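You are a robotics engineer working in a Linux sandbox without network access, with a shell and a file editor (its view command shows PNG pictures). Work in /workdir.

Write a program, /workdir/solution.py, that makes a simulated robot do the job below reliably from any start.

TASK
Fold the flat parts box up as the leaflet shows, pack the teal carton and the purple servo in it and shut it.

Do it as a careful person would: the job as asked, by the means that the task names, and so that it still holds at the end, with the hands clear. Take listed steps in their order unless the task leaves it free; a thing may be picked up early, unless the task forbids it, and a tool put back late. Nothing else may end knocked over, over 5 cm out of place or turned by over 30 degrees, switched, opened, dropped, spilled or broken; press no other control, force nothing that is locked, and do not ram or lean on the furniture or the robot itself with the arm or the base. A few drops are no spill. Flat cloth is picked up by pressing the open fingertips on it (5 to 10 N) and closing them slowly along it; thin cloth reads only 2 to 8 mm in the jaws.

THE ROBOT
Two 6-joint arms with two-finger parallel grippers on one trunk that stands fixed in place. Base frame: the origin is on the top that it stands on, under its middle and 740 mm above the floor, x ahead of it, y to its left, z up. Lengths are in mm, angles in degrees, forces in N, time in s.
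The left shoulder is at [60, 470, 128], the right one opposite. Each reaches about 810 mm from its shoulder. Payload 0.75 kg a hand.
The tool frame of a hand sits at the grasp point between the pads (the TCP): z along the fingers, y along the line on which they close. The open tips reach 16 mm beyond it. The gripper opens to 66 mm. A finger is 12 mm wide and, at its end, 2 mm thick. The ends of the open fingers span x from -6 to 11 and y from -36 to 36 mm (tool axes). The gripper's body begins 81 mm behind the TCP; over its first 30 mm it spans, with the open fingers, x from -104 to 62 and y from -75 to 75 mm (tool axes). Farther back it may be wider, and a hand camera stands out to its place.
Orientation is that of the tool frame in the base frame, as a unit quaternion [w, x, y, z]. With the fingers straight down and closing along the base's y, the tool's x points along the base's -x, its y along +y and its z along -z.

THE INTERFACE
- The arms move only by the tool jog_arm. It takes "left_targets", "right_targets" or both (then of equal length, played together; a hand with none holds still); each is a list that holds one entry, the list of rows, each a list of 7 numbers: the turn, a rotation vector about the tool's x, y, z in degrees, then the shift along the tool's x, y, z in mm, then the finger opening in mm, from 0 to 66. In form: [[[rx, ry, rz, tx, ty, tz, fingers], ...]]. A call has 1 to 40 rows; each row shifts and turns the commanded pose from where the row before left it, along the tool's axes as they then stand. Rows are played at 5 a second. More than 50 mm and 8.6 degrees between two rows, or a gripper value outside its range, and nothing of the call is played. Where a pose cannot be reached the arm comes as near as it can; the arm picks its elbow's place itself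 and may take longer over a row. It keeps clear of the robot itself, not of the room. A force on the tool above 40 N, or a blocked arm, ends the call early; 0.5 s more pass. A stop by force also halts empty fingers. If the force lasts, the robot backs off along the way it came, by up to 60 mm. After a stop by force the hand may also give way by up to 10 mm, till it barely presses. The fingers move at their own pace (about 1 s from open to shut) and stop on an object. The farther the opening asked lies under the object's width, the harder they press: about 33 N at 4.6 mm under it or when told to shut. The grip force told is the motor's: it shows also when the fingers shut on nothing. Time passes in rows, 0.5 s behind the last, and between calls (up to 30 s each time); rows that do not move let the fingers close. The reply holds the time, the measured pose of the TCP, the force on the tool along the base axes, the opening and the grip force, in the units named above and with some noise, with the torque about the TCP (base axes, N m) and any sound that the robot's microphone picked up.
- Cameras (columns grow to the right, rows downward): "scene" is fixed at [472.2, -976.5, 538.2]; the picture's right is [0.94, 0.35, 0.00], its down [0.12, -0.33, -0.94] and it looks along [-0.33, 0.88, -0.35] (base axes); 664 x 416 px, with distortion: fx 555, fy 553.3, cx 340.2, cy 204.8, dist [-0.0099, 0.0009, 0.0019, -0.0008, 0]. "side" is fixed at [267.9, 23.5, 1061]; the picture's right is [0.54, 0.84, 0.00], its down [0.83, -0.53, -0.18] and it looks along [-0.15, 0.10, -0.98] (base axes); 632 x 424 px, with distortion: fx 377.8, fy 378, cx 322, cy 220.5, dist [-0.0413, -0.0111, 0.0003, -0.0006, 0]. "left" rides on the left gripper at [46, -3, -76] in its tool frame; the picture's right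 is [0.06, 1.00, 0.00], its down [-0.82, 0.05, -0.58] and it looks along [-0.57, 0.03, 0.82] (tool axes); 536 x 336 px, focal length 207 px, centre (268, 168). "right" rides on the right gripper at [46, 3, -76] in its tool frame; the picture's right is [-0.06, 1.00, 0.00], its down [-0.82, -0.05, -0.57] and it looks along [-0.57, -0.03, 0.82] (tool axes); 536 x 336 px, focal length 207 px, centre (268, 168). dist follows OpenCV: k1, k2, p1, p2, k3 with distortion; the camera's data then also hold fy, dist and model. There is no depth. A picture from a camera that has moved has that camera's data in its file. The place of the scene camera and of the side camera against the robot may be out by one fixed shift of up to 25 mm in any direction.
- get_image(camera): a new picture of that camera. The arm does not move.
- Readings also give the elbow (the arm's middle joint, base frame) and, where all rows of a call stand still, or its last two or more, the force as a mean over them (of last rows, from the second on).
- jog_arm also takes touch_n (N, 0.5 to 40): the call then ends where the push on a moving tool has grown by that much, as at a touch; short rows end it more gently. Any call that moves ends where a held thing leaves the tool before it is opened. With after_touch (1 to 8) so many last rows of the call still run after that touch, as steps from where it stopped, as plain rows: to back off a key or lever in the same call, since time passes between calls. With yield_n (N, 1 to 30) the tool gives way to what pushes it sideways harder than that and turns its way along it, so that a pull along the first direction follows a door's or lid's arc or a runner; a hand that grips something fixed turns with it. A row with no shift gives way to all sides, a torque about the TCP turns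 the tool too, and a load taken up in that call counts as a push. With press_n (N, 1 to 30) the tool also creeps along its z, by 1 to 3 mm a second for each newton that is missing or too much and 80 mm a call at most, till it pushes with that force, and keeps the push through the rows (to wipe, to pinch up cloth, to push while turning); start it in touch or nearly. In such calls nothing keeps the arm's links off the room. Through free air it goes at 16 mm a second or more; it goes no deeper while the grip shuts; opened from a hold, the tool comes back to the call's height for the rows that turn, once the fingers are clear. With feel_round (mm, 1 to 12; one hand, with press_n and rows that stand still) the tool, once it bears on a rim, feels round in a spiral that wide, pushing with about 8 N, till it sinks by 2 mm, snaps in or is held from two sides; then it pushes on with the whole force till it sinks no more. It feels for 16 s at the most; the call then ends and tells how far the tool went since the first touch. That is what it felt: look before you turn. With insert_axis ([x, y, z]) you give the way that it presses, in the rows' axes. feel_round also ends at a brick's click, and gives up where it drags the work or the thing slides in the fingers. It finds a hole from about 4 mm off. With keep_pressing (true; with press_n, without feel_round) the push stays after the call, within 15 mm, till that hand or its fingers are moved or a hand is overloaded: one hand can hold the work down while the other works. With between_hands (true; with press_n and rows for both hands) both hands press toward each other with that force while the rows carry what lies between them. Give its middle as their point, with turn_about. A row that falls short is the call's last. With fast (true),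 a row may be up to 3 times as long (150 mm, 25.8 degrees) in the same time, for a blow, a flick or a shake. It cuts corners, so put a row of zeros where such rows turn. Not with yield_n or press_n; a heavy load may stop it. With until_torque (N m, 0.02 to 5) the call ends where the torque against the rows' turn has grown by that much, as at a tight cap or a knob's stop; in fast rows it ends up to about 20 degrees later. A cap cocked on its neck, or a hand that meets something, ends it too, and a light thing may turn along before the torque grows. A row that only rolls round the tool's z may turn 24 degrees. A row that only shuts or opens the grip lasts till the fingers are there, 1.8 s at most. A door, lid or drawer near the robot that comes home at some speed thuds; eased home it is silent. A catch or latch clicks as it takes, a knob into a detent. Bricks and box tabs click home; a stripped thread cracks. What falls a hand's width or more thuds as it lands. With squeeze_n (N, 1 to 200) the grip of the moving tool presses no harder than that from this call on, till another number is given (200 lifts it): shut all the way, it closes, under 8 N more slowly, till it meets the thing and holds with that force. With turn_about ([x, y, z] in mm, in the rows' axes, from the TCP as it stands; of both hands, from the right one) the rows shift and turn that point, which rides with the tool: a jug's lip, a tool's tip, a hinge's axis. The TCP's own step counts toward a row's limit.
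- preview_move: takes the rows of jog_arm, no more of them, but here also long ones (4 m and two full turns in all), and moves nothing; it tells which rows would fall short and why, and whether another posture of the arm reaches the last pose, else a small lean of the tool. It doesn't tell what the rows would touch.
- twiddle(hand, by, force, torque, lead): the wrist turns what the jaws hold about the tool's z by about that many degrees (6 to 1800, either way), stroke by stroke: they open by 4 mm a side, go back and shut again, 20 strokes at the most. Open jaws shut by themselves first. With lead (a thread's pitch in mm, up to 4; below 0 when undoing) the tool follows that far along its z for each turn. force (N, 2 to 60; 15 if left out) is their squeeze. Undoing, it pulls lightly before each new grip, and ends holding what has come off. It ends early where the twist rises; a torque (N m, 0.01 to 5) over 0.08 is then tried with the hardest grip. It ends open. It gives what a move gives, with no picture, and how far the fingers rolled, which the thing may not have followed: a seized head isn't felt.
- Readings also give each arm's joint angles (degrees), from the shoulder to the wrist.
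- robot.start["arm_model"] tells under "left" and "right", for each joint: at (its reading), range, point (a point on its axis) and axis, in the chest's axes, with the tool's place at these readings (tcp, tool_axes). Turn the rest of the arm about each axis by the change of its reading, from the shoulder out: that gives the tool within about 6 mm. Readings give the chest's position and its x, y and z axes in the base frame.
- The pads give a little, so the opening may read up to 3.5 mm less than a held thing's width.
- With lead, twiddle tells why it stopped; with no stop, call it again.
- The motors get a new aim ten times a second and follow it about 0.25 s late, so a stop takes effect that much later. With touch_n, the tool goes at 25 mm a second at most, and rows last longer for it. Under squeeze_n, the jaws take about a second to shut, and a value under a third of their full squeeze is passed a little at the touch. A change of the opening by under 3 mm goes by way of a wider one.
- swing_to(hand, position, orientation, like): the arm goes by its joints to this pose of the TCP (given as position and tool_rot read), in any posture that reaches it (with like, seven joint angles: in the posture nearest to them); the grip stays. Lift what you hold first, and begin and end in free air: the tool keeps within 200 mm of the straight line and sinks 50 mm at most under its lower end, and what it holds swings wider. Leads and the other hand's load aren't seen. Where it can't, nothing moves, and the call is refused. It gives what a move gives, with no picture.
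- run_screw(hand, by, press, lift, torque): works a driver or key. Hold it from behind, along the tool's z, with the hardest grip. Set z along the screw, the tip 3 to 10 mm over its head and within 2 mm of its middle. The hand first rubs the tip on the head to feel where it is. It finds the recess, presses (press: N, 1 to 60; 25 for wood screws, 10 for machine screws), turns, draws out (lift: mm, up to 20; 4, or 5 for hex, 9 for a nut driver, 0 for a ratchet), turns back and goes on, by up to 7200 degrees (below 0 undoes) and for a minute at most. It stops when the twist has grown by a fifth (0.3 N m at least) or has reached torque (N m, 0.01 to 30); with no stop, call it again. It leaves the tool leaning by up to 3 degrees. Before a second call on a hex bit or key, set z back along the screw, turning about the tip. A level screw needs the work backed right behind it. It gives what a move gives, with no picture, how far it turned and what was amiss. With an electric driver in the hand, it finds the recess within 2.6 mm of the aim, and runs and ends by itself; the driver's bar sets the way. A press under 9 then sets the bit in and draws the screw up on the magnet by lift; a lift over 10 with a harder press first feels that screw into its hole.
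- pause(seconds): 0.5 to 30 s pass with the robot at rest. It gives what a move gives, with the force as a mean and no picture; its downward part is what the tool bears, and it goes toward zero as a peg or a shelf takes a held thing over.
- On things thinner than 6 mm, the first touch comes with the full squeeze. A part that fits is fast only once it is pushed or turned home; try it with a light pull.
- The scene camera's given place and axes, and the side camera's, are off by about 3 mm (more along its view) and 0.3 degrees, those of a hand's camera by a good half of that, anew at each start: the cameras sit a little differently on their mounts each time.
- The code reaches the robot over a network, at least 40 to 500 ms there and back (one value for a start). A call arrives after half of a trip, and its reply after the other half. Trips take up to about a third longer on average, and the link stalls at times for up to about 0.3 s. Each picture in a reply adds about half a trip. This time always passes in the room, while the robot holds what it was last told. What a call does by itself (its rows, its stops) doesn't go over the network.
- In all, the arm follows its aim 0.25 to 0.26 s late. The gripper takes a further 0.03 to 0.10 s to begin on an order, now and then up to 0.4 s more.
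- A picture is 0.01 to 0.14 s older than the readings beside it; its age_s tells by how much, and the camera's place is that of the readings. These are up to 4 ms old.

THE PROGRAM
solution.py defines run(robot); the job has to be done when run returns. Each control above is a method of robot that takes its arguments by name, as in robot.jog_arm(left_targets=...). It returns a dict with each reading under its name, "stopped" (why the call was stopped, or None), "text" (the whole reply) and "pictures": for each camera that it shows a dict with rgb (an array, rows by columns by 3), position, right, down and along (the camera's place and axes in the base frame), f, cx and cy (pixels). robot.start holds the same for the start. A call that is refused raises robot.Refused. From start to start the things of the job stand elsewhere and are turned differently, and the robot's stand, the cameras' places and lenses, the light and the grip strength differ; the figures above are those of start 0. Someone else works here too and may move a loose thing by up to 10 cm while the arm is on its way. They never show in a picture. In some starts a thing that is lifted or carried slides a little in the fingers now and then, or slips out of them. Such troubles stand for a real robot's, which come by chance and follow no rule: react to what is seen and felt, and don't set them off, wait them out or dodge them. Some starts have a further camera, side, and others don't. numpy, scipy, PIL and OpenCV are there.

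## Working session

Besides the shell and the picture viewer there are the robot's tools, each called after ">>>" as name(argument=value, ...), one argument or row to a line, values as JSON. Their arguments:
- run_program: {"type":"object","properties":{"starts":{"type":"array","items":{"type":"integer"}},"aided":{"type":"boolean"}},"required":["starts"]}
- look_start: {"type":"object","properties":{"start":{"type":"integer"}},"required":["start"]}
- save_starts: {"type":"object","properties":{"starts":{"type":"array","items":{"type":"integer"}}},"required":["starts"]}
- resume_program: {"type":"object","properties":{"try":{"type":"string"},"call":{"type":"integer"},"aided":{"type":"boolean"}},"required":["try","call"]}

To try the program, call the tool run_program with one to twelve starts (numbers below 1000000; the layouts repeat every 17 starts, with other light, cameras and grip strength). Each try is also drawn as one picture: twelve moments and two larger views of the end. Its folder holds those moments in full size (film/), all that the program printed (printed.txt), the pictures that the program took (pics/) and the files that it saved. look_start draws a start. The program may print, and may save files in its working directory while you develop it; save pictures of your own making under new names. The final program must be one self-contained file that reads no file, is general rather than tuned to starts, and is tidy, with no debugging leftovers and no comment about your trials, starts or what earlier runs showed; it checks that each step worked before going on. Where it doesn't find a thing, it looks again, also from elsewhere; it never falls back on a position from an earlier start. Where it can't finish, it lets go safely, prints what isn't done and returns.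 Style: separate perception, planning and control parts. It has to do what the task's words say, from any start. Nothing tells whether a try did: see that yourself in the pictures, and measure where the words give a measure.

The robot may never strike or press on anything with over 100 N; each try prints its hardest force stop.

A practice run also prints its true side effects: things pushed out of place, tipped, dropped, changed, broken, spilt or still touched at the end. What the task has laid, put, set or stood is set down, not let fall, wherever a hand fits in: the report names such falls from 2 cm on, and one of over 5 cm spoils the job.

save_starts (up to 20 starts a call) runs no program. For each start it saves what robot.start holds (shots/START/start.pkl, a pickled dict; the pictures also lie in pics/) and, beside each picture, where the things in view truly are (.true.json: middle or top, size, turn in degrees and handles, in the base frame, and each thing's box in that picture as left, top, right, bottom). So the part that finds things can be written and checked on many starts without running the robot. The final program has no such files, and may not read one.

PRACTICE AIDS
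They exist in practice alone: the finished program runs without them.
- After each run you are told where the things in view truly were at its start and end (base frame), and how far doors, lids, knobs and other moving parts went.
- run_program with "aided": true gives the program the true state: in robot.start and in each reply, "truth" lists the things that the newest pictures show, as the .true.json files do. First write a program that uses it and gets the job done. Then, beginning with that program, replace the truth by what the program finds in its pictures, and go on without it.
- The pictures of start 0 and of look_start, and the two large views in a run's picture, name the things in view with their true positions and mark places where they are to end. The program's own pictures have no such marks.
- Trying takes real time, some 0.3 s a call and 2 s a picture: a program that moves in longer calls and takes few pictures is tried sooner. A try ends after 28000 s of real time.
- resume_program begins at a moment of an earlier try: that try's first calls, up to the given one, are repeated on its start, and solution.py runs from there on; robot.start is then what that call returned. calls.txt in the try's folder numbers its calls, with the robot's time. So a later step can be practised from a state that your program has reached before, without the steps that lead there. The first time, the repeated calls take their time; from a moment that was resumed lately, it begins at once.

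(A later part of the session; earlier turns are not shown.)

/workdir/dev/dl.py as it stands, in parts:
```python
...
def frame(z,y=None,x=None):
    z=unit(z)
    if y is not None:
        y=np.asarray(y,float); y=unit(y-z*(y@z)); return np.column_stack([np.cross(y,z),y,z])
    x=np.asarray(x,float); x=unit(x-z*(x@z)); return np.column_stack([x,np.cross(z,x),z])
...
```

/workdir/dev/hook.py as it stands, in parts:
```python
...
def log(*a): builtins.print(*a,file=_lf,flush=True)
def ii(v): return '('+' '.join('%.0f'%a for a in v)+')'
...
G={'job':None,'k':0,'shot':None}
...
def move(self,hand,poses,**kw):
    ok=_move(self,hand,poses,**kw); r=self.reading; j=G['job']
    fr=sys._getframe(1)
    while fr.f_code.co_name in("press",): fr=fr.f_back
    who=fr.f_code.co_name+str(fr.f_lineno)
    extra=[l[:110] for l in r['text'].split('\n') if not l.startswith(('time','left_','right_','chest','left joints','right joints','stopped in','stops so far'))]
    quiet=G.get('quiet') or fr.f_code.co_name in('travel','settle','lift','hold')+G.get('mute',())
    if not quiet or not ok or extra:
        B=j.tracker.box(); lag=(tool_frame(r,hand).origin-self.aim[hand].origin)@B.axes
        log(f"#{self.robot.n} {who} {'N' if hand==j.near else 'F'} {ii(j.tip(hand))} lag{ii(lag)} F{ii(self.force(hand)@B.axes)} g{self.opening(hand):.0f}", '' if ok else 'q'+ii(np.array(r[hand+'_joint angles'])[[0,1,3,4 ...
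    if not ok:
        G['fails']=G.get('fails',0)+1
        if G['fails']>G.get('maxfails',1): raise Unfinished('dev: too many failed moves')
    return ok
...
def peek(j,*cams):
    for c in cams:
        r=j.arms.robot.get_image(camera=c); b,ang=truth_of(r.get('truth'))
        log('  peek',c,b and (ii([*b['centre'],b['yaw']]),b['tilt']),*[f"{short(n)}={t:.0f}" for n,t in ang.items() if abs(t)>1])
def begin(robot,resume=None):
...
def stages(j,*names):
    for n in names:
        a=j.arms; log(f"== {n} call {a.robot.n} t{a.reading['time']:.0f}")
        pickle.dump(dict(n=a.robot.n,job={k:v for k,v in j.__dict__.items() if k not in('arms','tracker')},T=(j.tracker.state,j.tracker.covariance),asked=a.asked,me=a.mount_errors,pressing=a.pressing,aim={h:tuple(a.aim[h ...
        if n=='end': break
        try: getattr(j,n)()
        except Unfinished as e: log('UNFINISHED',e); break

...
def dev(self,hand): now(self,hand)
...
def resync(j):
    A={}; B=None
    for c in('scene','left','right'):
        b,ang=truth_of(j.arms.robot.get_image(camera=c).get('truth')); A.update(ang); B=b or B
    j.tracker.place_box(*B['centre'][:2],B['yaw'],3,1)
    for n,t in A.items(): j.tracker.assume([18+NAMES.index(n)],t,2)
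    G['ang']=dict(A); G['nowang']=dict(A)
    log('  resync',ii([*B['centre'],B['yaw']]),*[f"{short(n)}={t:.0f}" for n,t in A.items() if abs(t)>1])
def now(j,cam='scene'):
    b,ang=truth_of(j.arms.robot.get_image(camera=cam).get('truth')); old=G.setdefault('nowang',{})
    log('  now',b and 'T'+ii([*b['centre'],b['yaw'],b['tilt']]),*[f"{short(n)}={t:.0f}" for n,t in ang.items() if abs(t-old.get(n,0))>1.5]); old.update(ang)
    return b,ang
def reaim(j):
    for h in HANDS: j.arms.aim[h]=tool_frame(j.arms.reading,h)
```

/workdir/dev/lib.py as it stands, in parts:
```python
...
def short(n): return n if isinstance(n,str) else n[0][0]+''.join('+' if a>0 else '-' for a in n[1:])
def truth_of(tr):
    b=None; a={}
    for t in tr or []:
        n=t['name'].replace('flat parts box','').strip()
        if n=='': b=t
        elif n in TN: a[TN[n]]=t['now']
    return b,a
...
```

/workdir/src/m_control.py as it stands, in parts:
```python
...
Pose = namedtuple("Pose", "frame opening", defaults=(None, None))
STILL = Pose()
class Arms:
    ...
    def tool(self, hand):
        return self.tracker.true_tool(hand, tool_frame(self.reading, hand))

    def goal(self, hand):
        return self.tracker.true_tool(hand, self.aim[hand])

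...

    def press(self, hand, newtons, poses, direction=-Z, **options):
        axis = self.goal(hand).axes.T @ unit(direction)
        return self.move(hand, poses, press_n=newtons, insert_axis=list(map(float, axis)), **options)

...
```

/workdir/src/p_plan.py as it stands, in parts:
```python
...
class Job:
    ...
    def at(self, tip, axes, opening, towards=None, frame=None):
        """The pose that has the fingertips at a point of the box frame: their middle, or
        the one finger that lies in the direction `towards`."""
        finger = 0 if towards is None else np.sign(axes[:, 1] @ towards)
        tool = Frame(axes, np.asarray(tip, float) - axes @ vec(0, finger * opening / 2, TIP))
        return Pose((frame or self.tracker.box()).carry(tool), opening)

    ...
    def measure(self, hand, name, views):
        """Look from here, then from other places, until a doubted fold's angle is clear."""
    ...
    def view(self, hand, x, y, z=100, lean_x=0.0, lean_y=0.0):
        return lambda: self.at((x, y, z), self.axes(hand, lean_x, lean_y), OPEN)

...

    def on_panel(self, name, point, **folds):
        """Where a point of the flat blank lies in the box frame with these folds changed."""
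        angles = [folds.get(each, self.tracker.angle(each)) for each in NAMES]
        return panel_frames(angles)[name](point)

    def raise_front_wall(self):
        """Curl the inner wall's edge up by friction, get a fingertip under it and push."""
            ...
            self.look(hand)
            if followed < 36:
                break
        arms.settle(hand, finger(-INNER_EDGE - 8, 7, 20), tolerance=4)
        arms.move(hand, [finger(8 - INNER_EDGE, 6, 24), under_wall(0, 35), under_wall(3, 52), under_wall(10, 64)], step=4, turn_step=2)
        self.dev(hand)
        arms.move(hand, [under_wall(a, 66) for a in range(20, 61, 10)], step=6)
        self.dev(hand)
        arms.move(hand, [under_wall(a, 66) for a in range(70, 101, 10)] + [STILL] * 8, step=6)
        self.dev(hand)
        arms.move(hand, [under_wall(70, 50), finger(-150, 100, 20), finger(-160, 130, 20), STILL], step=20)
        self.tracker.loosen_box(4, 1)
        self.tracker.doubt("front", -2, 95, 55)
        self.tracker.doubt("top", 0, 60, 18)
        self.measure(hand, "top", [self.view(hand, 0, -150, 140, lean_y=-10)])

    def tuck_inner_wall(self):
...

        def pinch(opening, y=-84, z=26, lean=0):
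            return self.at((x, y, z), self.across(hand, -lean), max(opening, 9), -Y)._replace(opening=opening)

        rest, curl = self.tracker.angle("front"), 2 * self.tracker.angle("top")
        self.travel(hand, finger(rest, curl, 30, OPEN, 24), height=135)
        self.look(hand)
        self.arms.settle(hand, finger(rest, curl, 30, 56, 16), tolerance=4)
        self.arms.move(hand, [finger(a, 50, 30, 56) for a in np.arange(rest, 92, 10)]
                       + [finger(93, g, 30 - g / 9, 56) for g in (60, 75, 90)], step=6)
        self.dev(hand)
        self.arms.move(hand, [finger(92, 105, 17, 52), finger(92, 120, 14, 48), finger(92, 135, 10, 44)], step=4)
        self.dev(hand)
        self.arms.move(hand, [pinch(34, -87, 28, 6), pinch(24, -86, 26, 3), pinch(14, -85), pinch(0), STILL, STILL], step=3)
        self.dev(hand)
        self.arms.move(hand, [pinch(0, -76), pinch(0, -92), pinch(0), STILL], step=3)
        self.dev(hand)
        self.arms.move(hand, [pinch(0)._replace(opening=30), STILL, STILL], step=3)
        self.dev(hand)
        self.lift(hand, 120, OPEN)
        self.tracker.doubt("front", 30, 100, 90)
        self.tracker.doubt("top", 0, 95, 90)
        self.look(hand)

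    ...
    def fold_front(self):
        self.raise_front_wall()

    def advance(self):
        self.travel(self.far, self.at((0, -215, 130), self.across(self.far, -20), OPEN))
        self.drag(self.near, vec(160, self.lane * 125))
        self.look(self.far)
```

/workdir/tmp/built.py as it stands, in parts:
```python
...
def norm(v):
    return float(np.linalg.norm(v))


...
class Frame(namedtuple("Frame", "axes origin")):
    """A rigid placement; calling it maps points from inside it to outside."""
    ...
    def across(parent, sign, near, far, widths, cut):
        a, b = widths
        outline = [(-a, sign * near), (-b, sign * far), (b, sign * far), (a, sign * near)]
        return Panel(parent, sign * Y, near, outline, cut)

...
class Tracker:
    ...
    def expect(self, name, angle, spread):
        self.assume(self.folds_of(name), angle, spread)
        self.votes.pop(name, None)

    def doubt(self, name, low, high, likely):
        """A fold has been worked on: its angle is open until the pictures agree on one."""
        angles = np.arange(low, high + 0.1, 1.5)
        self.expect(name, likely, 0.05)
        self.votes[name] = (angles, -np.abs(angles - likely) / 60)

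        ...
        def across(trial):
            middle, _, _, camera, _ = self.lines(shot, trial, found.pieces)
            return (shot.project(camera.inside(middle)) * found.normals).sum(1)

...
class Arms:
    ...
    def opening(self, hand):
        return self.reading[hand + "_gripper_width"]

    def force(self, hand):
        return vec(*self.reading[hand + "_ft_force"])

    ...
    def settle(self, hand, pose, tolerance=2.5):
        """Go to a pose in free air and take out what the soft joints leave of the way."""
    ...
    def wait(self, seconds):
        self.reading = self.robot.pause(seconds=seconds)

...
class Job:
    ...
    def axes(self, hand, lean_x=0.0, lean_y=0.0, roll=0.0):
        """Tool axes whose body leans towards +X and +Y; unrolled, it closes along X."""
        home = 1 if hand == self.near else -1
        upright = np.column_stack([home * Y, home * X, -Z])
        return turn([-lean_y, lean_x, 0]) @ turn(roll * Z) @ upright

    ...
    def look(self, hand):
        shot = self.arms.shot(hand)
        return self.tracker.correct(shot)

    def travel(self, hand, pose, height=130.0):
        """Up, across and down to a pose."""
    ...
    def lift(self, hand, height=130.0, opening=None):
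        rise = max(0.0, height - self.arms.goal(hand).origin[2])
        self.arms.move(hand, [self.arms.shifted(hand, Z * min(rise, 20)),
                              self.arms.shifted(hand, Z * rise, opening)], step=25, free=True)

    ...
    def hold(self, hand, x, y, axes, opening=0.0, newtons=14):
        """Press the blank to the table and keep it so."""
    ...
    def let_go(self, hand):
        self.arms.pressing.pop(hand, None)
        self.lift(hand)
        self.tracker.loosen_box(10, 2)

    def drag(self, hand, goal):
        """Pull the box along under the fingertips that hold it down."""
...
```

```bash
cd /workdir; for r in 036 037; do W=150 dev/L $r | grep -v keep_press | tail -22; sed -n 3,30p runs/${r}_start4/solution.py | cut -c1-220; done
```

```text
#231 pick_up_edge792 F (-3 -142 42) lag(-3 -9 1) F(-0 -16 -1) g66 
#232 pick_up_edge792 F (-3 -140 47) lag(-2 -8 3) F(-0 -19 -1) g66 
#233 pick_up_edge792 F (-3 -135 53) lag(-2 -6 7) F(0 -21 1) g66 
#235 pick_up_edge800 F (-1 -181 26) lag(-0 -2 -1) F(0 15 -3) g66 
 picked 51
 L5l 10/35 (154 -178 -174) T(161 -179 -174) front=0/6 top=4/0
#239 raise_front_wall906 F (0 -147 51) lag(0 -4 -13) F(-0 -4 -6) g66 
 now T(162 -184 2 -174 0) inner=15 top=27 e--=64 s-=78
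#241 raise_front_wall909 F (1 -33 117) lag(1 1 2) F(1 -18 -4) g66 
 now T(162 -181 2 -174 0) top=8 inner=-0
#243 raise_front_wall911 F (3 -153 124) lag(3 2 -12) F(-0 2 -7) g66 
 L6l 32/68 (160 -181 -174) T(162 -180 -174) front=0/1[14] top=8/0
== advance call 244 t388
 !246 stopped in row 5 (right hand): the force on the tool passed 
#246 drag736 N (-4 49 4) lag(0 0 0) F(-1 -1 -1) g0 q(62 -7 144 5 34 56) stopped in row 5 (right hand): the force on the tool passed its limit 
 L7l 60/125 (161 -173 -174) T(164 -172 -174)
== tuck_inner_wall call 248 t394
 !249 stopped in row 7 (left hand): the force on the tool passed i
#251 travel701 F (23 -209 20) lag(0 0 0) F(-0 -2 -1) g66 q(83 12 123 -1 14 86) 
UNFINISHED dev: too many failed moves
 peek scene ('(165 -169 2 -174)', 0) e++=87 e-+=85 top=9 s+=72 s-=78 e+-=70 e--=64
252 399.8 s get_image
    G['cheat']=1; G['mute']=('slide_box','fold_side'); G['maxfails']=4
    j=begin(robot,('035_start4','fold_front')); resync(j)
    j.arms.keep_pressing(j.near,14,3)
    stages(j,'fold_front','advance','tuck_inner_wall','end'); peek(j,'scene')
 !161 stopped in row 7 (right hand): the force on the tool passed 
#161 hold722 N (-10 49 81) lag(0 0 0) F(-0 0 -7) g0 q(64 -12 129 2 59 61) stopped in row 7 (right hand): the force on the tool passed its limit 
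#164 drag736 N (-16 63 25) lag(-3 -2 4) F(-1 -0 5) g0 
 L2l 28/65 (161 -173 -174) T(160 -162 -174)
 L3l 17/41 (160 -173 -174) T(160 -162 -174)
#173 run10 F (-2 -174 1) lag(-1 2 4) F(0 -5 12) g66 
#174 run11 F (-2 -168 -0) lag(-1 -6 4) F(1 -23 7) g66 
#175 run13 F (-2 -167 9) lag(-1 -4 -7) F(-0 -19 -1) g66 
 now T(160 -162 2 -174 0) inner=2 top=2 front=3
#177 run13 F (-3 -159 29) lag(-2 -4 -7) F(0 -18 -1) g66 
 now T(160 -162 2 -174 0) inner=16 top=16 front=-0
#179 run13 F (-2 -139 59) lag(-3 -4 2) F(-2 -16 -1) g66 
 now T(160 -162 2 -174 0) inner=34 front=9
 L4l 13/28 (161 -173 -174) T(160 -162 -174) front=9/10[8] top=17/1 inner=34/0
#182 run17 F (5 -121 81) lag(3 -3 2) F(-0 -17 -2) g66 
 now T(160 -162 2 -174 0) front=23
#184 run17 F (6 -95 96) lag(3 -3 3) F(-0 -18 -3) g66 
 now T(160 -162 2 -174 0) front=39
#186 run17 F (7 -63 100) lag(5 -2 4) F(-0 -23 -2) g66 
 now T(160 -162 2 -174 0) front=59 e+-=77
 peek scene ('(160 -162 2 -174)', 0) inner=34 e-+=85 top=18 e++=87 front=59 s-=75 e+-=77 e--=79 s+=72
188 296.0 s get_image
    G['cheat']=1; G['maxfails']=3
    j=begin(robot,('035_start4','fold_front')); resync(j); reaim(j); a=j.arms; F=j.far
    j.let_go(j.near); j.hold(j.near,0,40,j.across(j.near,5),newtons=12); j.drag(j.near,vec(165,-180))
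    def finger(y,z,lean=7): return j.at((0,y,z),j.across(F,-lean),OPEN,-Y)
    j.travel(F,finger(-170,90),height=100); j.look(F)
    j.travel(F,finger(-209,40),height=90); j.look(F)
    inward=j.tracker.box().axes@Y
    a.settle(F,finger(-209,7)); a.press(F,4,[STILL]*8)
    a.press(F,2,[a.shifted(F,inward*15),STILL],step=4)
    for k in range(3):
        a.press(F,5,[a.shifted(F,Z*20)],direction=inward,step=2); now(j,F)
    j.tracker.doubt('front',0,60,15); j.look(F)
    for k in range(3):
        d=turn(-(30+15*k)*(j.tracker.box().axes@X))
        a.press(F,3,[a.shifted(F,d@Z*28)],direction=d@inward,step=3); now(j,F)
    peek(j,'scene')
```

```bash
cd /workdir; cat > solution.py <<'E'
exec(open('/workdir/dev/hook.py').read())
def run(robot):
    G['cheat']=1; G['maxfails']=3; G['quiet']=1
    j=begin(robot,('035_start4','fold_front')); resync(j); reaim(j); a=j.arms; F=j.far
    j.travel(F,j.at((0,-150,100),j.across(F,-7),OPEN),height=100)
    j.let_go(j.near); j.hold(j.near,0,55,j.across(j.near,8)); j.drag(j.near,vec(170,-180))
    def e(txt):
        b,ang=truth_of(a.robot.get_image(camera=F).get('truth')); log(txt,'t%.0f'%a.reading['time'],*[f"{short(n)}={ang[n]:.1f}" for n in (('side',-1),('side',1),('ear',-1,-1),('ear',1,-1)) if n in ang],ii(j.tip(F)),ii(a.force(F)))
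    for s in(-1,1):
        def finger(x,z,op=50): return j.at((s*x,-45,z),j.axes(F,s*8,-20),op,s*X)
        j.travel(F,finger(118,95,OPEN),height=95); j.look(F)
        a.move(F,[finger(118,80),finger(118,42)],step=20); a.settle(F,finger(118,40),4); e('start')
        for x,hold in((92,0),(82,0),(82,15)):
            a.move(F,[finger(x,42),STILL,STILL],step=6); e(f' at{x}')
            if hold: a.wait(hold)
            a.move(F,[finger(116,42),STILL,STILL],step=6); e('rest')
        j.lift(F,95)
E
```

```text
(no output)
```

>>> resume_program(
  try="035_start4",
  call=153,
  aided=true,
)

```text
start 4: the program ran to its end; ended at 345 s after 54 calls; force stops 0; side effects: post box is still touched; picture: runs/040_start4/film.png
truly, at the start (base frame, mm): flat parts box middle [182.0, -202.0, 2.0], turned -176.0 degrees; teal carton middle [59.0, 181.0, 8.0], turned -84.0 degrees; flat parts box inside top [182.0, -204.0, 3.0], turned -176.0 degrees; purple servo middle [138.0, 244.0, 10.0], turned -82.0 degrees; flat parts box left front ear middle [294.0, -86.0, 2.0], turned to -0.0 degrees (shut 90.0, open 0.0); red t-shirt middle [337.0, 247.0, 40.0]; flat parts box inner wall middle [169.0, -27.0, 2.0], turned to -0.0 degrees (shut 90.0, open 0.0); box leaflet middle [470.0, -198.0, 133.0], turned -81.0 degrees; flat parts box wall top middle [172.0, -59.0, 2.0], turned to -0.0 degrees (shut 90.0, open 0.0); white basket middle [325.0, 265.0, 30.0], turned -90.0 degrees; flat parts box front wall middle [174.0, -91.0, 2.0], turned to -0.0 degrees (shut 90.0, open 0.0); flat parts box left side middle [303.0, -193.0, 2.0], turned to 0.0 degrees (shut 90.0, open 0.0); flat parts box left back ear middle [310.0, -300.0, 2.0], turned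 to 0.0 degrees (shut 90.0, open 0.0); flat parts box back wall middle [191.0, -312.0, 2.0], turned to -0.0 degrees (shut 90.0, open 0.0); flat parts box left lid wing middle [308.0, -413.0, 2.0], turned to 0.0 degrees (shut 90.0, open 0.0); flat parts box lid middle [198.0, -418.0, 2.0], turned to 0.0 degrees (shut 90.0, open 0.0)
truly, at the end (base frame, mm): flat parts box middle [169.0, -171.0, 2.0], turned -174.0 degrees; teal carton middle [59.0, 181.0, 8.0], turned -84.0 degrees; flat parts box inside top [170.0, -172.0, 3.0], turned -174.0 degrees; purple servo middle [138.0, 244.0, 10.0], turned -82.0 degrees; flat parts box back wall middle [181.0, -281.0, 2.0], turned to 0.1 degrees (shut 90.0, open 0.0); flat parts box right front ear middle [94.0, -90.0, 33.0], turned to 70.6 degrees (shut 90.0, open 0.0); flat parts box right side middle [76.0, -181.0, 31.0], turned to 85.2 degrees (shut 90.0, open 0.0); flat parts box right back ear middle [114.0, -257.0, 33.0], turned to 87.0 degrees (shut 90.0, open 0.0); flat parts box left back ear middle [242.0, -244.0, 32.0], turned to 85.1 degrees (shut 90.0, open 0.0); flat parts box left side middle [262.0, -161.0, 31.0], turned to 86.6 degrees (shut 90.0, open 0.0); flat parts box front wall middle [158.0, -61.0, 2.0], turned to 0.1 degrees (shut 90.0, open 0.0); flat parts box wall top middle [154.0, -28.0, 2.0], turned to 0.5 degrees (shut 90.0, open 0.0); flat parts box lid middle [192.0, -386.0, 2.0], turned to -0.1 degrees (shut 90.0, open 0.0); flat parts box left front ear middle [224.0, -81.0, 32.0], turned to 79.4 degrees (shut 90.0, open 0.0); flat parts box inner wall middle [151.0, 3.0, 2.0], turned to 0.1 degrees (shut 90.0, open 0.0); flat parts box right lid wing middle [84.0, -401.0, 2.0], turned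 to 0.2 degrees (shut 90.0, open 0.0)
truly, parts that move: flat parts box left front ear turns from 90 (shut) to 0 (open) degrees: -0 at the start, -0 to 79.5 on the way, 79.4 at the end; flat parts box inner wall turns from 90 (shut) to 0 (open) degrees: -0 at the start, -0 to 0.1 on the way, 0.1 at the end; flat parts box wall top turns from 90 (shut) to 0 (open) degrees: -0 at the start, -0 to 0.6 on the way, 0.5 at the end; flat parts box front wall turns from 90 (shut) to 0 (open) degrees: -0 at the start, -0 to 0.1 on the way, 0.1 at the end; flat parts box left side turns from 90 (shut) to 0 (open) degrees: 0 at the start, 0 to 92 on the way, 86.6 at the end; flat parts box left back ear turns from 90 (shut) to 0 (open) degrees: 0 at the start, 0 to 85.2 on the way, 85.1 at the end; flat parts box back wall turns from 90 (shut) to 0 (open) degrees: -0 at the start, -0 to 0.1 on the way, 0.1 at the end; flat parts box left lid wing turns from 90 (shut) to 0 (open) degrees: 0 at the start, 0 to 0.1 on the way, 0.1 at the end
```

```bash
cd /workdir; W=190 dev/L
```

```text
/workdir/runs/040_start4
 resync (161 -161 2 -174) e--=80 e++=87 e-+=85 s-=75 e+-=71 s+=72
start t278 s-=75.1 s+=72.0 e--=79.4 e+-=70.7 (-94 -44 46) (2 -4 4)
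 at92 t280 s-=82.8 s+=72.0 e--=79.4 e+-=70.7 (-70 -49 27) (9 -22 -3)
rest t282 s-=82.8 s+=72.0 e--=79.4 e+-=70.7 (-89 -47 40) (-6 16 -2)
 at82 t284 s-=92.0 s+=72.0 e--=79.4 e+-=70.7 (-66 -48 29) (9 -22 -1)
rest t286 s-=86.6 s+=72.0 e--=79.4 e+-=70.7 (-89 -45 43) (-7 18 -1)
 at82 t289 s-=92.0 s+=72.0 e--=79.4 e+-=70.7 (-67 -48 29) (10 -19 -2)
rest t307 s-=86.6 s+=72.0 e--=79.4 e+-=70.6 (-90 -47 44) (-9 18 -1)
 L3l 49/95 (170 -180 -173) T(169 -171 -174) s-=87/75
start t315 s-=86.6 s+=72.0 e--=79.4 e+-=70.6 (94 -46 39) (1 3 -1)
 at92 t317 s-=86.6 s+=80.1 e--=79.4 e+-=70.6 (72 -48 31) (-2 -20 -4)
rest t319 s-=86.6 s+=80.1 e--=79.4 e+-=70.6 (91 -48 38) (1 8 -4)
 at82 t321 s-=86.6 s+=89.7 e--=79.4 e+-=70.6 (68 -47 31) (-3 -21 -2)
rest t323 s-=86.6 s+=85.2 e--=79.4 e+-=70.6 (92 -46 42) (2 14 -1)
 at82 t326 s-=86.6 s+=91.0 e--=79.4 e+-=70.6 (67 -46 34) (-3 -20 -2)
rest t344 s-=86.6 s+=85.2 e--=79.4 e+-=70.6 (92 -46 46) (1 17 -0)
207 344.8 s jog_arm
```

```bash
cd /workdir; python3 - <<'E'
p='src/p_plan.py'; s=open(p).read()
s=s.replace('''    def on_panel(self, name, point, **folds):''','''    def set_side(self, s):
        """Creases stick: a side that was pushed out stays up again once it is pushed back."""
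        hand, name = self.far, ("side", s)

        def finger(x, z, opening=50):
            return self.at((s * x, -35, z), self.axes(hand, s * 8, -20), opening, s * X)

        self.travel(hand, finger(120, 95, OPEN), height=95)
        self.look(hand)
        self.arms.move(hand, [finger(120, 80), finger(120, 44)], step=20)
        self.arms.settle(hand, finger(118, 42), tolerance=4)
        self.arms.move(hand, [finger(81, 46), STILL, STILL, finger(116, 42), finger(120, 95, OPEN)], step=8)
        self.tracker.expect(name, 85, 3)

    def on_panel(self, name, point, **folds):''')
s=s.replace("for a in range(70, 101, 10)] + [STILL] * 8","for a in (70, 80, 88)] + [STILL] * 8")
s=s.replace('''        self.tracker.doubt("front", -2, 95, 55)
        self.tracker.doubt("top", 0, 60, 18)
        self.measure(hand, "top", [self.view(hand, 0, -150, 140, lean_y=-10)])
''','''        self.tracker.expect("top", 8, 5)
        self.tracker.doubt("front", -2, 95, 45)
        self.measure(hand, "front", [self.view(hand, 0, -150, 140, lean_y=-10)])
''')
s=s.replace('''        self.arms.move(hand, [finger(a, 50, 30, 56) for a in np.arange(rest, 92, 10)]
                       + [finger(93, g, 30 - g / 9, 56) for g in (60, 75, 90)], step=6)
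        self.dev(hand)
        self.arms.move(hand, [finger(92, 105, 17, 52), finger(92, 120, 14, 48), finger(92, 135, 10, 44)], step=4)
''','''        self.arms.move(hand, [finger(a, 20 + (a - 40) * 0.7, 30, 56) for a in np.arange(rest, 78, 10)]
                       + [finger(80, g, 30 - g / 9, 56) for g in (60, 75)], step=6)
        self.dev(hand)
        self.arms.move(hand, [finger(80, g, 30 - g / 9, 56) for g in (90, 105)], step=5)
        self.dev(hand)
        self.arms.move(hand, [finger(82, 120, 14, 52), finger(84, 135, 10, 48)], step=4)
''')
open(p,'w').write(s)
E
cat > solution.py <<'E'
exec(open('/workdir/dev/hook.py').read())
def run(robot):
    G['cheat']=1; G['maxfails']=3
    j=begin(robot,('035_start4','fold_front')); resync(j); reaim(j); a=j.arms; F=j.far
    j.travel(F,j.at((0,-150,100),j.across(F,-7),OPEN),height=100)
    j.let_go(j.near); j.hold(j.near,0,55,j.across(j.near,8)); j.drag(j.near,vec(170,-180))
    for s in(1,-1): j.set_side(s); now(j,F)
    stages(j,'fold_front','advance','tuck_inner_wall','end'); peek(j,'scene')
E
```

```text
(no output)
```

>>> resume_program(
  try="035_start4",
  call=153,
  aided=true,
)

```text
start 4: the program ran to its end; ended at 358 s after 70 calls; force stops 0; side effects: post box is still touched; picture: runs/041_start4/film.png
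truly, at the start (base frame, mm): flat parts box middle [182.0, -202.0, 2.0], turned -176.0 degrees; teal carton middle [59.0, 181.0, 8.0], turned -84.0 degrees; flat parts box inside top [182.0, -204.0, 3.0], turned -176.0 degrees; purple servo middle [138.0, 244.0, 10.0], turned -82.0 degrees; flat parts box left front ear middle [294.0, -86.0, 2.0], turned to -0.0 degrees (shut 90.0, open 0.0); red t-shirt middle [337.0, 247.0, 40.0]; flat parts box inner wall middle [169.0, -27.0, 2.0], turned to -0.0 degrees (shut 90.0, open 0.0); box leaflet middle [470.0, -198.0, 133.0], turned -81.0 degrees; flat parts box wall top middle [172.0, -59.0, 2.0], turned to -0.0 degrees (shut 90.0, open 0.0); white basket middle [325.0, 265.0, 30.0], turned -90.0 degrees; flat parts box front wall middle [174.0, -91.0, 2.0], turned to -0.0 degrees (shut 90.0, open 0.0); flat parts box left side middle [303.0, -193.0, 2.0], turned to 0.0 degrees (shut 90.0, open 0.0); flat parts box left back ear middle [310.0, -300.0, 2.0], turned to 0.0 degrees (shut 90.0, open 0.0); flat parts box back wall middle [191.0, -312.0, 2.0], turned to -0.0 degrees (shut 90.0, open 0.0); flat parts box left lid wing middle [308.0, -413.0, 2.0], turned to 0.0 degrees (shut 90.0, open 0.0); flat parts box lid middle [198.0, -418.0, 2.0], turned to 0.0 degrees (shut 90.0, open 0.0)
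truly, at the end (base frame, mm): flat parts box middle [163.0, -121.0, 2.0], turned -174.0 degrees; teal carton middle [59.0, 181.0, 8.0], turned -84.0 degrees; flat parts box inside top [163.0, -123.0, 3.0], turned -174.0 degrees; purple servo middle [138.0, 244.0, 10.0], turned -82.0 degrees; flat parts box inner wall middle [153.0, -22.0, 74.0], turned to 59.2 degrees (shut 90.0, open 0.0); flat parts box back wall middle [174.0, -231.0, 2.0], turned to 0.1 degrees (shut 90.0, open 0.0); flat parts box right back ear middle [106.0, -207.0, 33.0], turned to 86.7 degrees (shut 90.0, open 0.0); flat parts box left back ear middle [236.0, -195.0, 33.0], turned to 84.9 degrees (shut 90.0, open 0.0); flat parts box wall top middle [151.0, -3.0, 50.0], turned to 24.3 degrees (shut 90.0, open 0.0); flat parts box front wall middle [153.0, -22.0, 24.0], turned to 51.4 degrees (shut 90.0, open 0.0); flat parts box right front ear middle [89.0, -46.0, 33.0], turned to 82.8 degrees (shut 90.0, open 0.0); flat parts box right side middle [69.0, -131.0, 31.0], turned to 84.3 degrees (shut 90.0, open 0.0); flat parts box left side middle [256.0, -111.0, 31.0], turned to 84.8 degrees (shut 90.0, open 0.0); flat parts box left front ear middle [219.0, -33.0, 33.0], turned to 83.2 degrees (shut 90.0, open 0.0); flat parts box lid middle [185.0, -336.0, 2.0], turned to -0.1 degrees (shut 90.0, open 0.0); flat parts box right lid wing middle [77.0, -351.0, 2.0], turned to 0.2 degrees (shut 90.0, open 0.0)
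truly, parts that move: flat parts box left front ear turns from 90 (shut) to 0 (open) degrees: -0 at the start, -0 to 107.3 on the way, 83.2 at the end; flat parts box inner wall turns from 90 (shut) to 0 (open) degrees: -0 at the start, -0 to 109.5 on the way, 59.2 at the end; flat parts box wall top turns from 90 (shut) to 0 (open) degrees: -0 at the start, -0 to 49.3 on the way, 24.3 at the end; flat parts box front wall turns from 90 (shut) to 0 (open) degrees: -0 at the start, -0 to 93.2 on the way, 51.4 at the end; flat parts box left side turns from 90 (shut) to 0 (open) degrees: 0 at the start, 0 to 86.6 on the way, 84.8 at the end; flat parts box left back ear turns from 90 (shut) to 0 (open) degrees: 0 at the start, 0 to 85.2 on the way, 84.9 at the end; flat parts box back wall turns from 90 (shut) to 0 (open) degrees: -0 at the start, -0 to 0.2 on the way, 0.1 at the end; flat parts box left lid wing turns from 90 (shut) to 0 (open) degrees: 0 at the start, 0 to 0.1 on the way, 0.1 at the end
```

```bash
cd /workdir; W=190 dev/L | grep -v keep_press
```

```text
/workdir/runs/041_start4
 resync (161 -161 2 -174) e--=80 e++=87 e-+=85 s-=75 e+-=71 s+=72
 L1r 46/96 (161 -166 -174) T(159 -163 -174)
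#165 drag736 N (-6 69 3) lag(1 -1 4) F(2 4 24) g0 
 L2l 43/81 (166 -178 -173) T(169 -172 -174)
#169 set_side891 F (92 -32 62) lag(-3 4 14) F(-0 2 5) g50 
#172 set_side893 F (89 -39 78) lag(2 -3 -21) F(1 4 -6) g66 
 now T(169 -172 2 -174 0) s+=85
 L3l 63/124 (168 -179 -174) T(169 -172 -174) s+=85/85
#176 set_side891 F (-93 -34 53) lag(2 1 5) F(-0 1 5) g50 
#179 set_side893 F (-87 -39 75) lag(1 -3 -25) F(-2 4 -7) g66 
 now T(169 -172 2 -174 0) s-=87
== fold_front call 180 t292
 L4l 34/81 (167 -179 -174) T(169 -172 -174) s-=87/85
 L5l 21/53 (167 -178 -174) T(169 -172 -174)
#187 raise_front_wall919 F (-1 -175 5) lag(-0 0 4) F(-0 -1 12) g66 
#188 raise_front_wall920 F (-2 -168 4) lag(-1 -7 4) F(1 -19 5) g66 
#189 raise_front_wall922 F (-2 -146 54) lag(-3 -4 1) F(1 -16 0) g66 
 now T(169 -172 1 -174 0) inner=15 top=30 front=5
#191 raise_front_wall925 F (0 -181 28) lag(0 -0 -4) F(-1 15 -3) g66 
 L6l 10/20 (168 -179 -174) T(170 -172 -174) top=11/0[3]
#194 raise_front_wall931 F (-3 -129 70) lag(-3 -4 6) F(1 -15 -0) g66 
 now T(170 -172 1 -174 0) inner=12 top=27 front=21
#196 raise_front_wall933 F (-2 -64 111) lag(-2 -4 8) F(0 -17 -1) g66 
 now T(170 -172 2 -174 0) inner=8 top=21 front=71 e--=86 s+=75 s-=82 e+-=84
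#198 raise_front_wall935 F (-3 -19 110) lag(-3 -2 13) F(0 -21 0) g66 
 now T(170 -172 1 -174 0) inner=11 top=27 front=92 e--=106 e+-=99
#200 raise_front_wall937 F (1 -130 138) lag(1 -2 -3) F(-0 9 -3) g66 
 L7l 30/71 (167 -178 -174) T(170 -172 -174) s-=81/84 s+=75/85 e+-=74/71 front=48/48[17] inner=3/8
== advance call 201 t328
#203 drag736 N (-0 6 3) lag(-1 1 4) F(-5 -5 9) g0 
 L8l 56/122 (161 -125 -174) T(163 -122 -174) front=44/46 inner=3/7
== tuck_inner_wall call 205 t335
 L9l 40/91 (161 -124 -174) T(163 -121 -174) inner=3/8
#209 tuck_inner_wall959 F (21 -83 82) lag(-1 -1 8) F(1 -12 2) g56 
 now T(163 -121 2 -174 0) inner=9 top=22 e+-=96 e--=94 s-=79
#211 tuck_inner_wall962 F (21 -73 70) lag(-1 3 14) F(0 -10 7) g56 
 now T(163 -121 2 -174 0) top=39 inner=14 front=93 e+-=104 e--=107 s+=76
#213 tuck_inner_wall964 F (21 -66 62) lag(-1 7 23) F(-1 -8 12) g48 
 now T(163 -121 1 -174 0) top=49 inner=29 e+-=106 s+=81
#215 tuck_inner_wall966 F (20 -65 58) lag(-1 13 32) F(-0 3 20) g21 
 now T(163 -121 1 -174 0) top=12 inner=94 front=90 e+-=95 e--=95
#217 tuck_inner_wall968 F (20 -69 58) lag(-1 9 32) F(-0 -13 18) g10 
 now T(163 -121 1 -174 0) top=26 inner=110 e+-=92 e--=92 s+=84 s-=84
#219 tuck_inner_wall970 F (20 -69 57) lag(-2 9 31) F(0 -12 21) g30 
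 now T(163 -121 1 -174 0) top=34 inner=78 front=80 e+-=88 e--=88
 L10l 16/48 (161 -130 -174) T(163 -121 -174) s-=85/84 e--=83/80 s+=84/75 e+-=83/71 front=51/88[3] top=24/8[0] inner=59/8
== end call 222 t357
 peek scene ('(163 -121 2 -174)', 0) inner=59 e++=87 e-+=85 top=24 front=51 e+-=83 s+=84 s-=85 e--=83
223 358.0 s get_image
```

```bash
cd /workdir; python3 - <<'E'
p='src/m_control.py'; s=open(p).read()
s=s.replace('''    def press(self, hand, newtons''','''    def follow(self, hand, poses, most=45.0, gain=0.7, step=6.0):
        """Go through the poses one by one, leading the soft arm by what it has lagged."""
        lead = self.goal(hand).origin - self.tool(hand).origin
        for pose in poses:
            led = Pose(Frame(pose.frame.axes, pose.frame.origin + lead), pose.opening)
            if not self.move(hand, [led], step=step, turn_step=4):
                return False
            lead += gain * (pose.frame.origin - self.tool(hand).origin)
            lead *= min(1.0, most / max(norm(lead), 1.0))
        return True

    def press(self, hand, newtons''')
open(p,'w').write(s)
p='src/p_plan.py'; s=open(p).read()
a=s.index('        self.arms.move(hand, [finger(a, 20 + (a - 40)'); b=s.index('        self.lift(hand, 120, OPEN)')
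s=s[:a]+'''        self.arms.follow(hand, [finger(a, 20 + (a - 40) * 0.7, 30, 56) for a in np.arange(rest, 78, 10)]
                         + [finger(80, g, 30 - g / 9, 56) for g in (58, 70)])
        self.dev(hand)
        self.arms.follow(hand, [finger(80, g, 30 - g / 9, 56) for g in (82, 94, 106)])
        self.dev(hand)
        self.arms.follow(hand, [finger(82, 118, 14, 54), finger(83, 130, 11, 50), finger(84, 140, 8, 46)])
        self.dev(hand)
        self.arms.follow(hand, [pinch(36, -92, 28, 6), pinch(26, -90, 25, 3), pinch(16, -87, 24)])
        self.dev(hand)
        self.arms.follow(hand, [pinch(0, -85, 24), pinch(0, -85, 22)])
        self.dev(hand)
        self.arms.follow(hand, [pinch(0, -81, 20), pinch(0, -89, 20), pinch(0, -85, 20)])
        self.dev(hand)
        self.arms.move(hand, [Pose(None, 30), STILL, STILL], step=3)
        self.dev(hand)
'''+s[b:]
s=s.replace('''        self.raise_front_wall()
''','''        self.raise_front_wall()
        for s in (-1, 1):
            self.set_side(s)
            self.dev(self.far)
''')
open(p,'w').write(s)
p='dev/hook.py'; s=open(p).read()
s=s.replace('while fr.f_code.co_name in("press",)','while fr.f_code.co_name in("press","follow")')
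open(p,'w').write(s)
E
sed -i '/set_side/d' solution.py; sed -i "s/G\['maxfails'\]=3/G['maxfails']=3; G['mute']=('raise_front_wall','set_side','keep_pressing')/" solution.py
```

```text
(no output)
```

>>> resume_program(
  try="035_start4",
  call=153,
  aided=true,
)

```text
start 4: the program ran to its end; ended at 372 s after 90 calls; force stops 1, the hardest at 40 N; side effects: post box is still touched; picture: runs/042_start4/film.png
truly, at the start (base frame, mm): flat parts box middle [182.0, -202.0, 2.0], turned -176.0 degrees; teal carton middle [59.0, 181.0, 8.0], turned -84.0 degrees; flat parts box inside top [182.0, -204.0, 3.0], turned -176.0 degrees; purple servo middle [138.0, 244.0, 10.0], turned -82.0 degrees; flat parts box left front ear middle [294.0, -86.0, 2.0], turned to -0.0 degrees (shut 90.0, open 0.0); red t-shirt middle [337.0, 247.0, 40.0]; flat parts box inner wall middle [169.0, -27.0, 2.0], turned to -0.0 degrees (shut 90.0, open 0.0); box leaflet middle [470.0, -198.0, 133.0], turned -81.0 degrees; flat parts box wall top middle [172.0, -59.0, 2.0], turned to -0.0 degrees (shut 90.0, open 0.0); white basket middle [325.0, 265.0, 30.0], turned -90.0 degrees; flat parts box front wall middle [174.0, -91.0, 2.0], turned to -0.0 degrees (shut 90.0, open 0.0); flat parts box left side middle [303.0, -193.0, 2.0], turned to 0.0 degrees (shut 90.0, open 0.0); flat parts box left back ear middle [310.0, -300.0, 2.0], turned to 0.0 degrees (shut 90.0, open 0.0); flat parts box back wall middle [191.0, -312.0, 2.0], turned to -0.0 degrees (shut 90.0, open 0.0); flat parts box left lid wing middle [308.0, -413.0, 2.0], turned to 0.0 degrees (shut 90.0, open 0.0); flat parts box lid middle [198.0, -418.0, 2.0], turned to 0.0 degrees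 (shut 90.0, open 0.0)
truly, at the end (base frame, mm): flat parts box middle [164.0, -116.0, 2.0], turned -174.0 degrees; teal carton middle [59.0, 181.0, 8.0], turned -84.0 degrees; flat parts box inside top [164.0, -117.0, 3.0], turned -174.0 degrees; purple servo middle [138.0, 244.0, 10.0], turned -82.0 degrees; flat parts box inner wall middle [153.0, -22.0, 66.0], turned to 70.4 degrees (shut 90.0, open 0.0); flat parts box back wall middle [176.0, -226.0, 2.0], turned to 0.2 degrees (shut 90.0, open 0.0); flat parts box right back ear middle [108.0, -202.0, 33.0], turned to 86.7 degrees (shut 90.0, open 0.0); flat parts box left back ear middle [236.0, -189.0, 32.0], turned to 84.9 degrees (shut 90.0, open 0.0); flat parts box wall top middle [151.0, 3.0, 50.0], turned to 31.5 degrees (shut 90.0, open 0.0); flat parts box right front ear middle [90.0, -41.0, 33.0], turned to 82.5 degrees (shut 90.0, open 0.0); flat parts box front wall middle [153.0, -16.0, 24.0], turned to 50.1 degrees (shut 90.0, open 0.0); flat parts box right side middle [70.0, -126.0, 31.0], turned to 84.2 degrees (shut 90.0, open 0.0); flat parts box left side middle [257.0, -105.0, 31.0], turned to 86.2 degrees (shut 90.0, open 0.0); flat parts box left front ear middle [219.0, -28.0, 32.0], turned to 84.1 degrees (shut 90.0, open 0.0); flat parts box lid middle [188.0, -331.0, 2.0], turned to -0.2 degrees (shut 90.0, open 0.0); flat parts box right lid wing middle [79.0, -346.0, 2.0], turned to 0.2 degrees (shut 90.0, open 0.0)
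truly, parts that move: flat parts box left front ear turns from 90 (shut) to 0 (open) degrees: -0 at the start, -0 to 108.1 on the way, 84.1 at the end; flat parts box inner wall turns from 90 (shut) to 0 (open) degrees: -0 at the start, -0 to 122.1 on the way, 70.4 at the end; flat parts box wall top turns from 90 (shut) to 0 (open) degrees: -0 at the start, -0 to 59.4 on the way, 31.5 at the end; flat parts box front wall turns from 90 (shut) to 0 (open) degrees: -0 at the start, -0 to 94.7 on the way, 50.1 at the end; flat parts box left side turns from 90 (shut) to 0 (open) degrees: 0 at the start, 0 to 87.8 on the way, 86.2 at the end; flat parts box left back ear turns from 90 (shut) to 0 (open) degrees: 0 at the start, 0 to 85.2 on the way, 84.9 at the end; flat parts box back wall turns from 90 (shut) to 0 (open) degrees: -0 at the start, -0 to 0.3 on the way, 0.2 at the end; flat parts box left lid wing turns from 90 (shut) to 0 (open) degrees: 0 at the start, 0 to 0 on the way, 0 at the end
```

```bash
cd /workdir; W=190 dev/L | grep -v keep_press
```

```text
/workdir/runs/042_start4
 resync (161 -161 2 -174) e--=80 e++=87 e-+=85 s-=75 e+-=71 s+=72
 L1r 46/97 (161 -166 -174) T(159 -163 -174)
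#165 drag747 N (-5 67 3) lag(2 -3 4) F(2 1 18) g0 
== fold_front call 166 t270
 L2l 40/90 (168 -178 -174) T(168 -171 -174)
 L3l 19/50 (168 -177 -174) T(168 -171 -174)
 now T(168 -171 2 -174 0) inner=15 top=28 front=6
 L4l 11/22 (168 -177 -174) T(168 -171 -174) top=9/4[7]
 now T(168 -171 1 -174 0) inner=13 front=20
 now T(168 -171 1 -174 0) inner=8 top=20 front=72 e--=84 e+-=83
 now T(168 -172 1 -174 0) inner=9 top=23 front=95 e--=108 e+-=105
 L5l 33/70 (168 -178 -174) T(168 -172 -174) front=49/48[18] inner=3/8
 L6l 61/123 (168 -178 -174) T(168 -171 -174) inner=3/8
 now T(168 -171 2 -174 0) e--=84 s-=86 front=48 top=12 inner=3 e+-=72
 L7l 48/100 (166 -179 -174) T(169 -171 -174) s-=86/86 e--=84/80 inner=3/8
 now T(169 -171 2 -174 0) s+=84 e+-=81 front=45
== advance call 203 t328
#205 drag747 N (-3 4 3) lag(-1 0 4) F(-4 -6 8) g0 
 L8l 43/111 (163 -124 -174) T(164 -120 -174) s+=83/84 e+-=79/71 front=44/46 inner=2/8
== tuck_inner_wall call 207 t336
 L9l 43/92 (163 -124 -175) T(164 -120 -174) inner=2/9
#212 tuck_inner_wall970 F (22 -168 70) lag(0 -1 2) F(-0 -11 -1) g56 
#213 tuck_inner_wall970 F (22 -147 80) lag(-0 -1 2) F(-1 -11 -2) g56 
#214 tuck_inner_wall970 F (21 -126 85) lag(-1 -2 2) F(0 -10 -1) g56 
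#215 tuck_inner_wall970 F (21 -102 86) lag(-1 -2 3) F(-1 -11 -0) g56 
#216 tuck_inner_wall970 F (21 -89 84) lag(-2 -1 5) F(-0 -12 1) g56 
#217 tuck_inner_wall970 F (20 -81 80) lag(-3 1 8) F(-1 -11 4) g56 
 now T(164 -119 2 -174 0) top=28 inner=12 front=91 e+-=95 e--=98 s+=80 s-=83
#219 tuck_inner_wall973 F (21 -78 73) lag(-4 2 11) F(-0 -10 4) g56 
#220 tuck_inner_wall973 F (21 -74 66) lag(-4 5 14) F(-0 -10 6) g56 
#221 tuck_inner_wall973 F (21 -73 58) lag(-4 6 15) F(-1 -6 9) g57 
 now T(164 -119 1 -174 0) top=37 inner=53 e--=94
#223 tuck_inner_wall975 F (21 -72 52) lag(-5 7 19) F(-1 -10 10) g54 
#224 tuck_inner_wall975 F (21 -70 48) lag(-5 10 24) F(-1 -8 14) g51 
#225 tuck_inner_wall975 F (21 -69 44) lag(-5 14 30) F(-1 -4 15) g48 
 now T(164 -119 1 -174 0) top=29 inner=96 front=89 e+-=89 e--=89 s+=82
#227 tuck_inner_wall977 F (22 -67 39) lag(-5 19 39) F(-1 -9 22) g38 
#228 tuck_inner_wall977 F (22 -67 35) lag(-5 25 45) F(-2 2 25) g28 
#229 tuck_inner_wall977 F (22 -69 32) lag(-5 29 47) F(-2 -2 25) g24 
 now T(163 -118 1 -174 0) inner=112 top=41 s+=86 s-=86
 !231 stopped in row 2 (left hand): the force on the tool passed i
#233 tuck_inner_wall979 F (22 -75 28) lag(0 -3 -2) F(-0 -15 -1) g10 q(84 32 81 -4 57 89) 
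 now T(163 -117 2 -174 0) inner=122 top=56 s+=88 s-=88
#235 tuck_inner_wall981 F (21 -76 27) lag(-0 -2 5) F(1 -22 3) g8 
#236 tuck_inner_wall981 F (22 -76 27) lag(-0 5 9) F(-0 12 11) g8 
#237 tuck_inner_wall981 F (22 -76 27) lag(-1 7 14) F(1 11 14) g8 
 now T(163 -117 1 -174 0) inner=120 top=59
#239 tuck_inner_wall983 F (22 -79 21) lag(0 4 8) F(0 2 5) g31 
 now T(164 -116 2 -174 0) inner=115 top=51
 L10l 14/46 (168 -140 -173) T(164 -116 -174) e+-=82/80 front=50/86[3] top=32/54[0] inner=70/54
== end call 242 t370
 peek scene ('(164 -116 2 -174)', 0) inner=70 e++=87 e-+=85 top=32 e+-=82 front=50 s+=84 s-=86 e--=84
243 372.3 s get_image
```

```bash
cd /workdir; cat >> dev/hook.py <<'E'
def ee(j,txt,hand=None,names=(('side',-1),('side',1),('ear',-1,-1),('ear',1,-1),'front','top','inner')):
    hand=hand or j.far; a=j.arms; B=j.tracker.box()
    b,ang=truth_of(a.robot.get_image(camera=hand).get('truth'))
    log(txt,'t%.0f'%a.reading['time'],*[f"{short(n)}={ang[n]:.0f}" for n in names if n in ang],ii(j.tip(hand)),'F'+ii(a.force(hand)@B.axes),'g%.0f'%a.opening(hand),'lean'+ii(np.degrees(np.arcsin(-(B.axes.T@a.tool(hand).axes[:,2])[:2]))),b and 'T'+ii([*b['centre'],b['yaw'],b['tilt']]))
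E
cat > solution.py <<'E'
exec(open('/workdir/dev/hook.py').read())
def run(robot):
    G['cheat']=1; G['maxfails']=6; G['quiet']=1
    j=begin(robot,('035_start4','fold_front')); resync(j); reaim(j); a=j.arms; F=j.far
    j.travel(F,j.at((0,-150,100),j.across(F,-7),OPEN),height=100)
    j.let_go(j.near); j.hold(j.near,0,55,j.across(j.near,8)); j.drag(j.near,vec(170,-180))
    Job.dev=lambda s,h:None
    stages(j,'fold_front','advance','end')
    x=0
    def finger(front, over, lean, opening, gap=2.0, r=18):
        tip = j.on_panel("inner", (x, r - INNER_EDGE, -gap), front=front, top=over / 2, inner=over / 2)
        return j.at(tip, j.across(F, -lean), opening, Y)
    def pinch(opening, y=-84, z=26, lean=0):
        return j.at((x, y, z), j.across(F, -lean), max(opening, 9), -Y)._replace(opening=opening)
    rest=44
    j.travel(F, finger(rest, 16, 30, OPEN, 24), height=135); j.look(F)
    a.settle(F, finger(rest, 16, 30, 56, 16), tolerance=4)
    a.follow(F, [finger(q, 20 + (q - 40) * 0.7, 30, 56) for q in np.arange(rest, 78, 10)]+ [finger(78, g, 30 - g / 9, 56) for g in (58, 70)]); ee(j,'70')
    a.follow(F, [finger(80, g, 30 - g / 9, 56) for g in (82, 94, 106)]); ee(j,'106')
    a.follow(F, [finger(82, 118, 14, 54), finger(83, 130, 11, 50), finger(84, 140, 8, 46)],most=35); ee(j,'140')
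    a.wait(8); ee(j,'wait')
    a.follow(F, [pinch(36, -88, 28, 6), pinch(26, -86, 22, 3), pinch(16, -85, 20)],most=35); ee(j,'16')
    a.wait(5); ee(j,'wait')
    for k in range(3):
        a.follow(F,[pinch(11,-85,16)]*2,most=30); ee(j,'11')
        a.follow(F,[pinch(26,-85,22)]*2,most=25); ee(j,'26')
    a.follow(F,[pinch(0,-85,16)]*2,most=28); ee(j,'0')
    a.follow(F,[pinch(13,-85,8)]*3,most=35); ee(j,'13')
    # roof
    def roof(z,y=-76): return j.at((x,y,z),j.across(F,-28),24,Y)
    a.follow(F,[pinch(30,-84,30,5),pinch(40,-84,42,12),pinch(36,-84,54,24),roof(68,-66),roof(68)]); ee(j,'above')
    a.follow(F,[roof(60),roof(50),roof(45),roof(45)],most=38); ee(j,'roof')
    a.wait(5); ee(j,'wait')
    a.follow(F,[roof(66),roof(68,-66),pinch(46,-84,48,20),pinch(44,-85,38,12),pinch(36, -86, 28, 6), pinch(26, -86, 22, 3), pinch(16, -85, 20)],most=35); ee(j,'16')
    a.follow(F,[pinch(11,-85,16)]*2,most=30); ee(j,'11')
    a.follow(F,[pinch(0,-85,16)]*2,most=28); ee(j,'0')
    a.follow(F,[pinch(30,-90,24)]*2,most=28); ee(j,'30')
E
```

```text
(no output)
```

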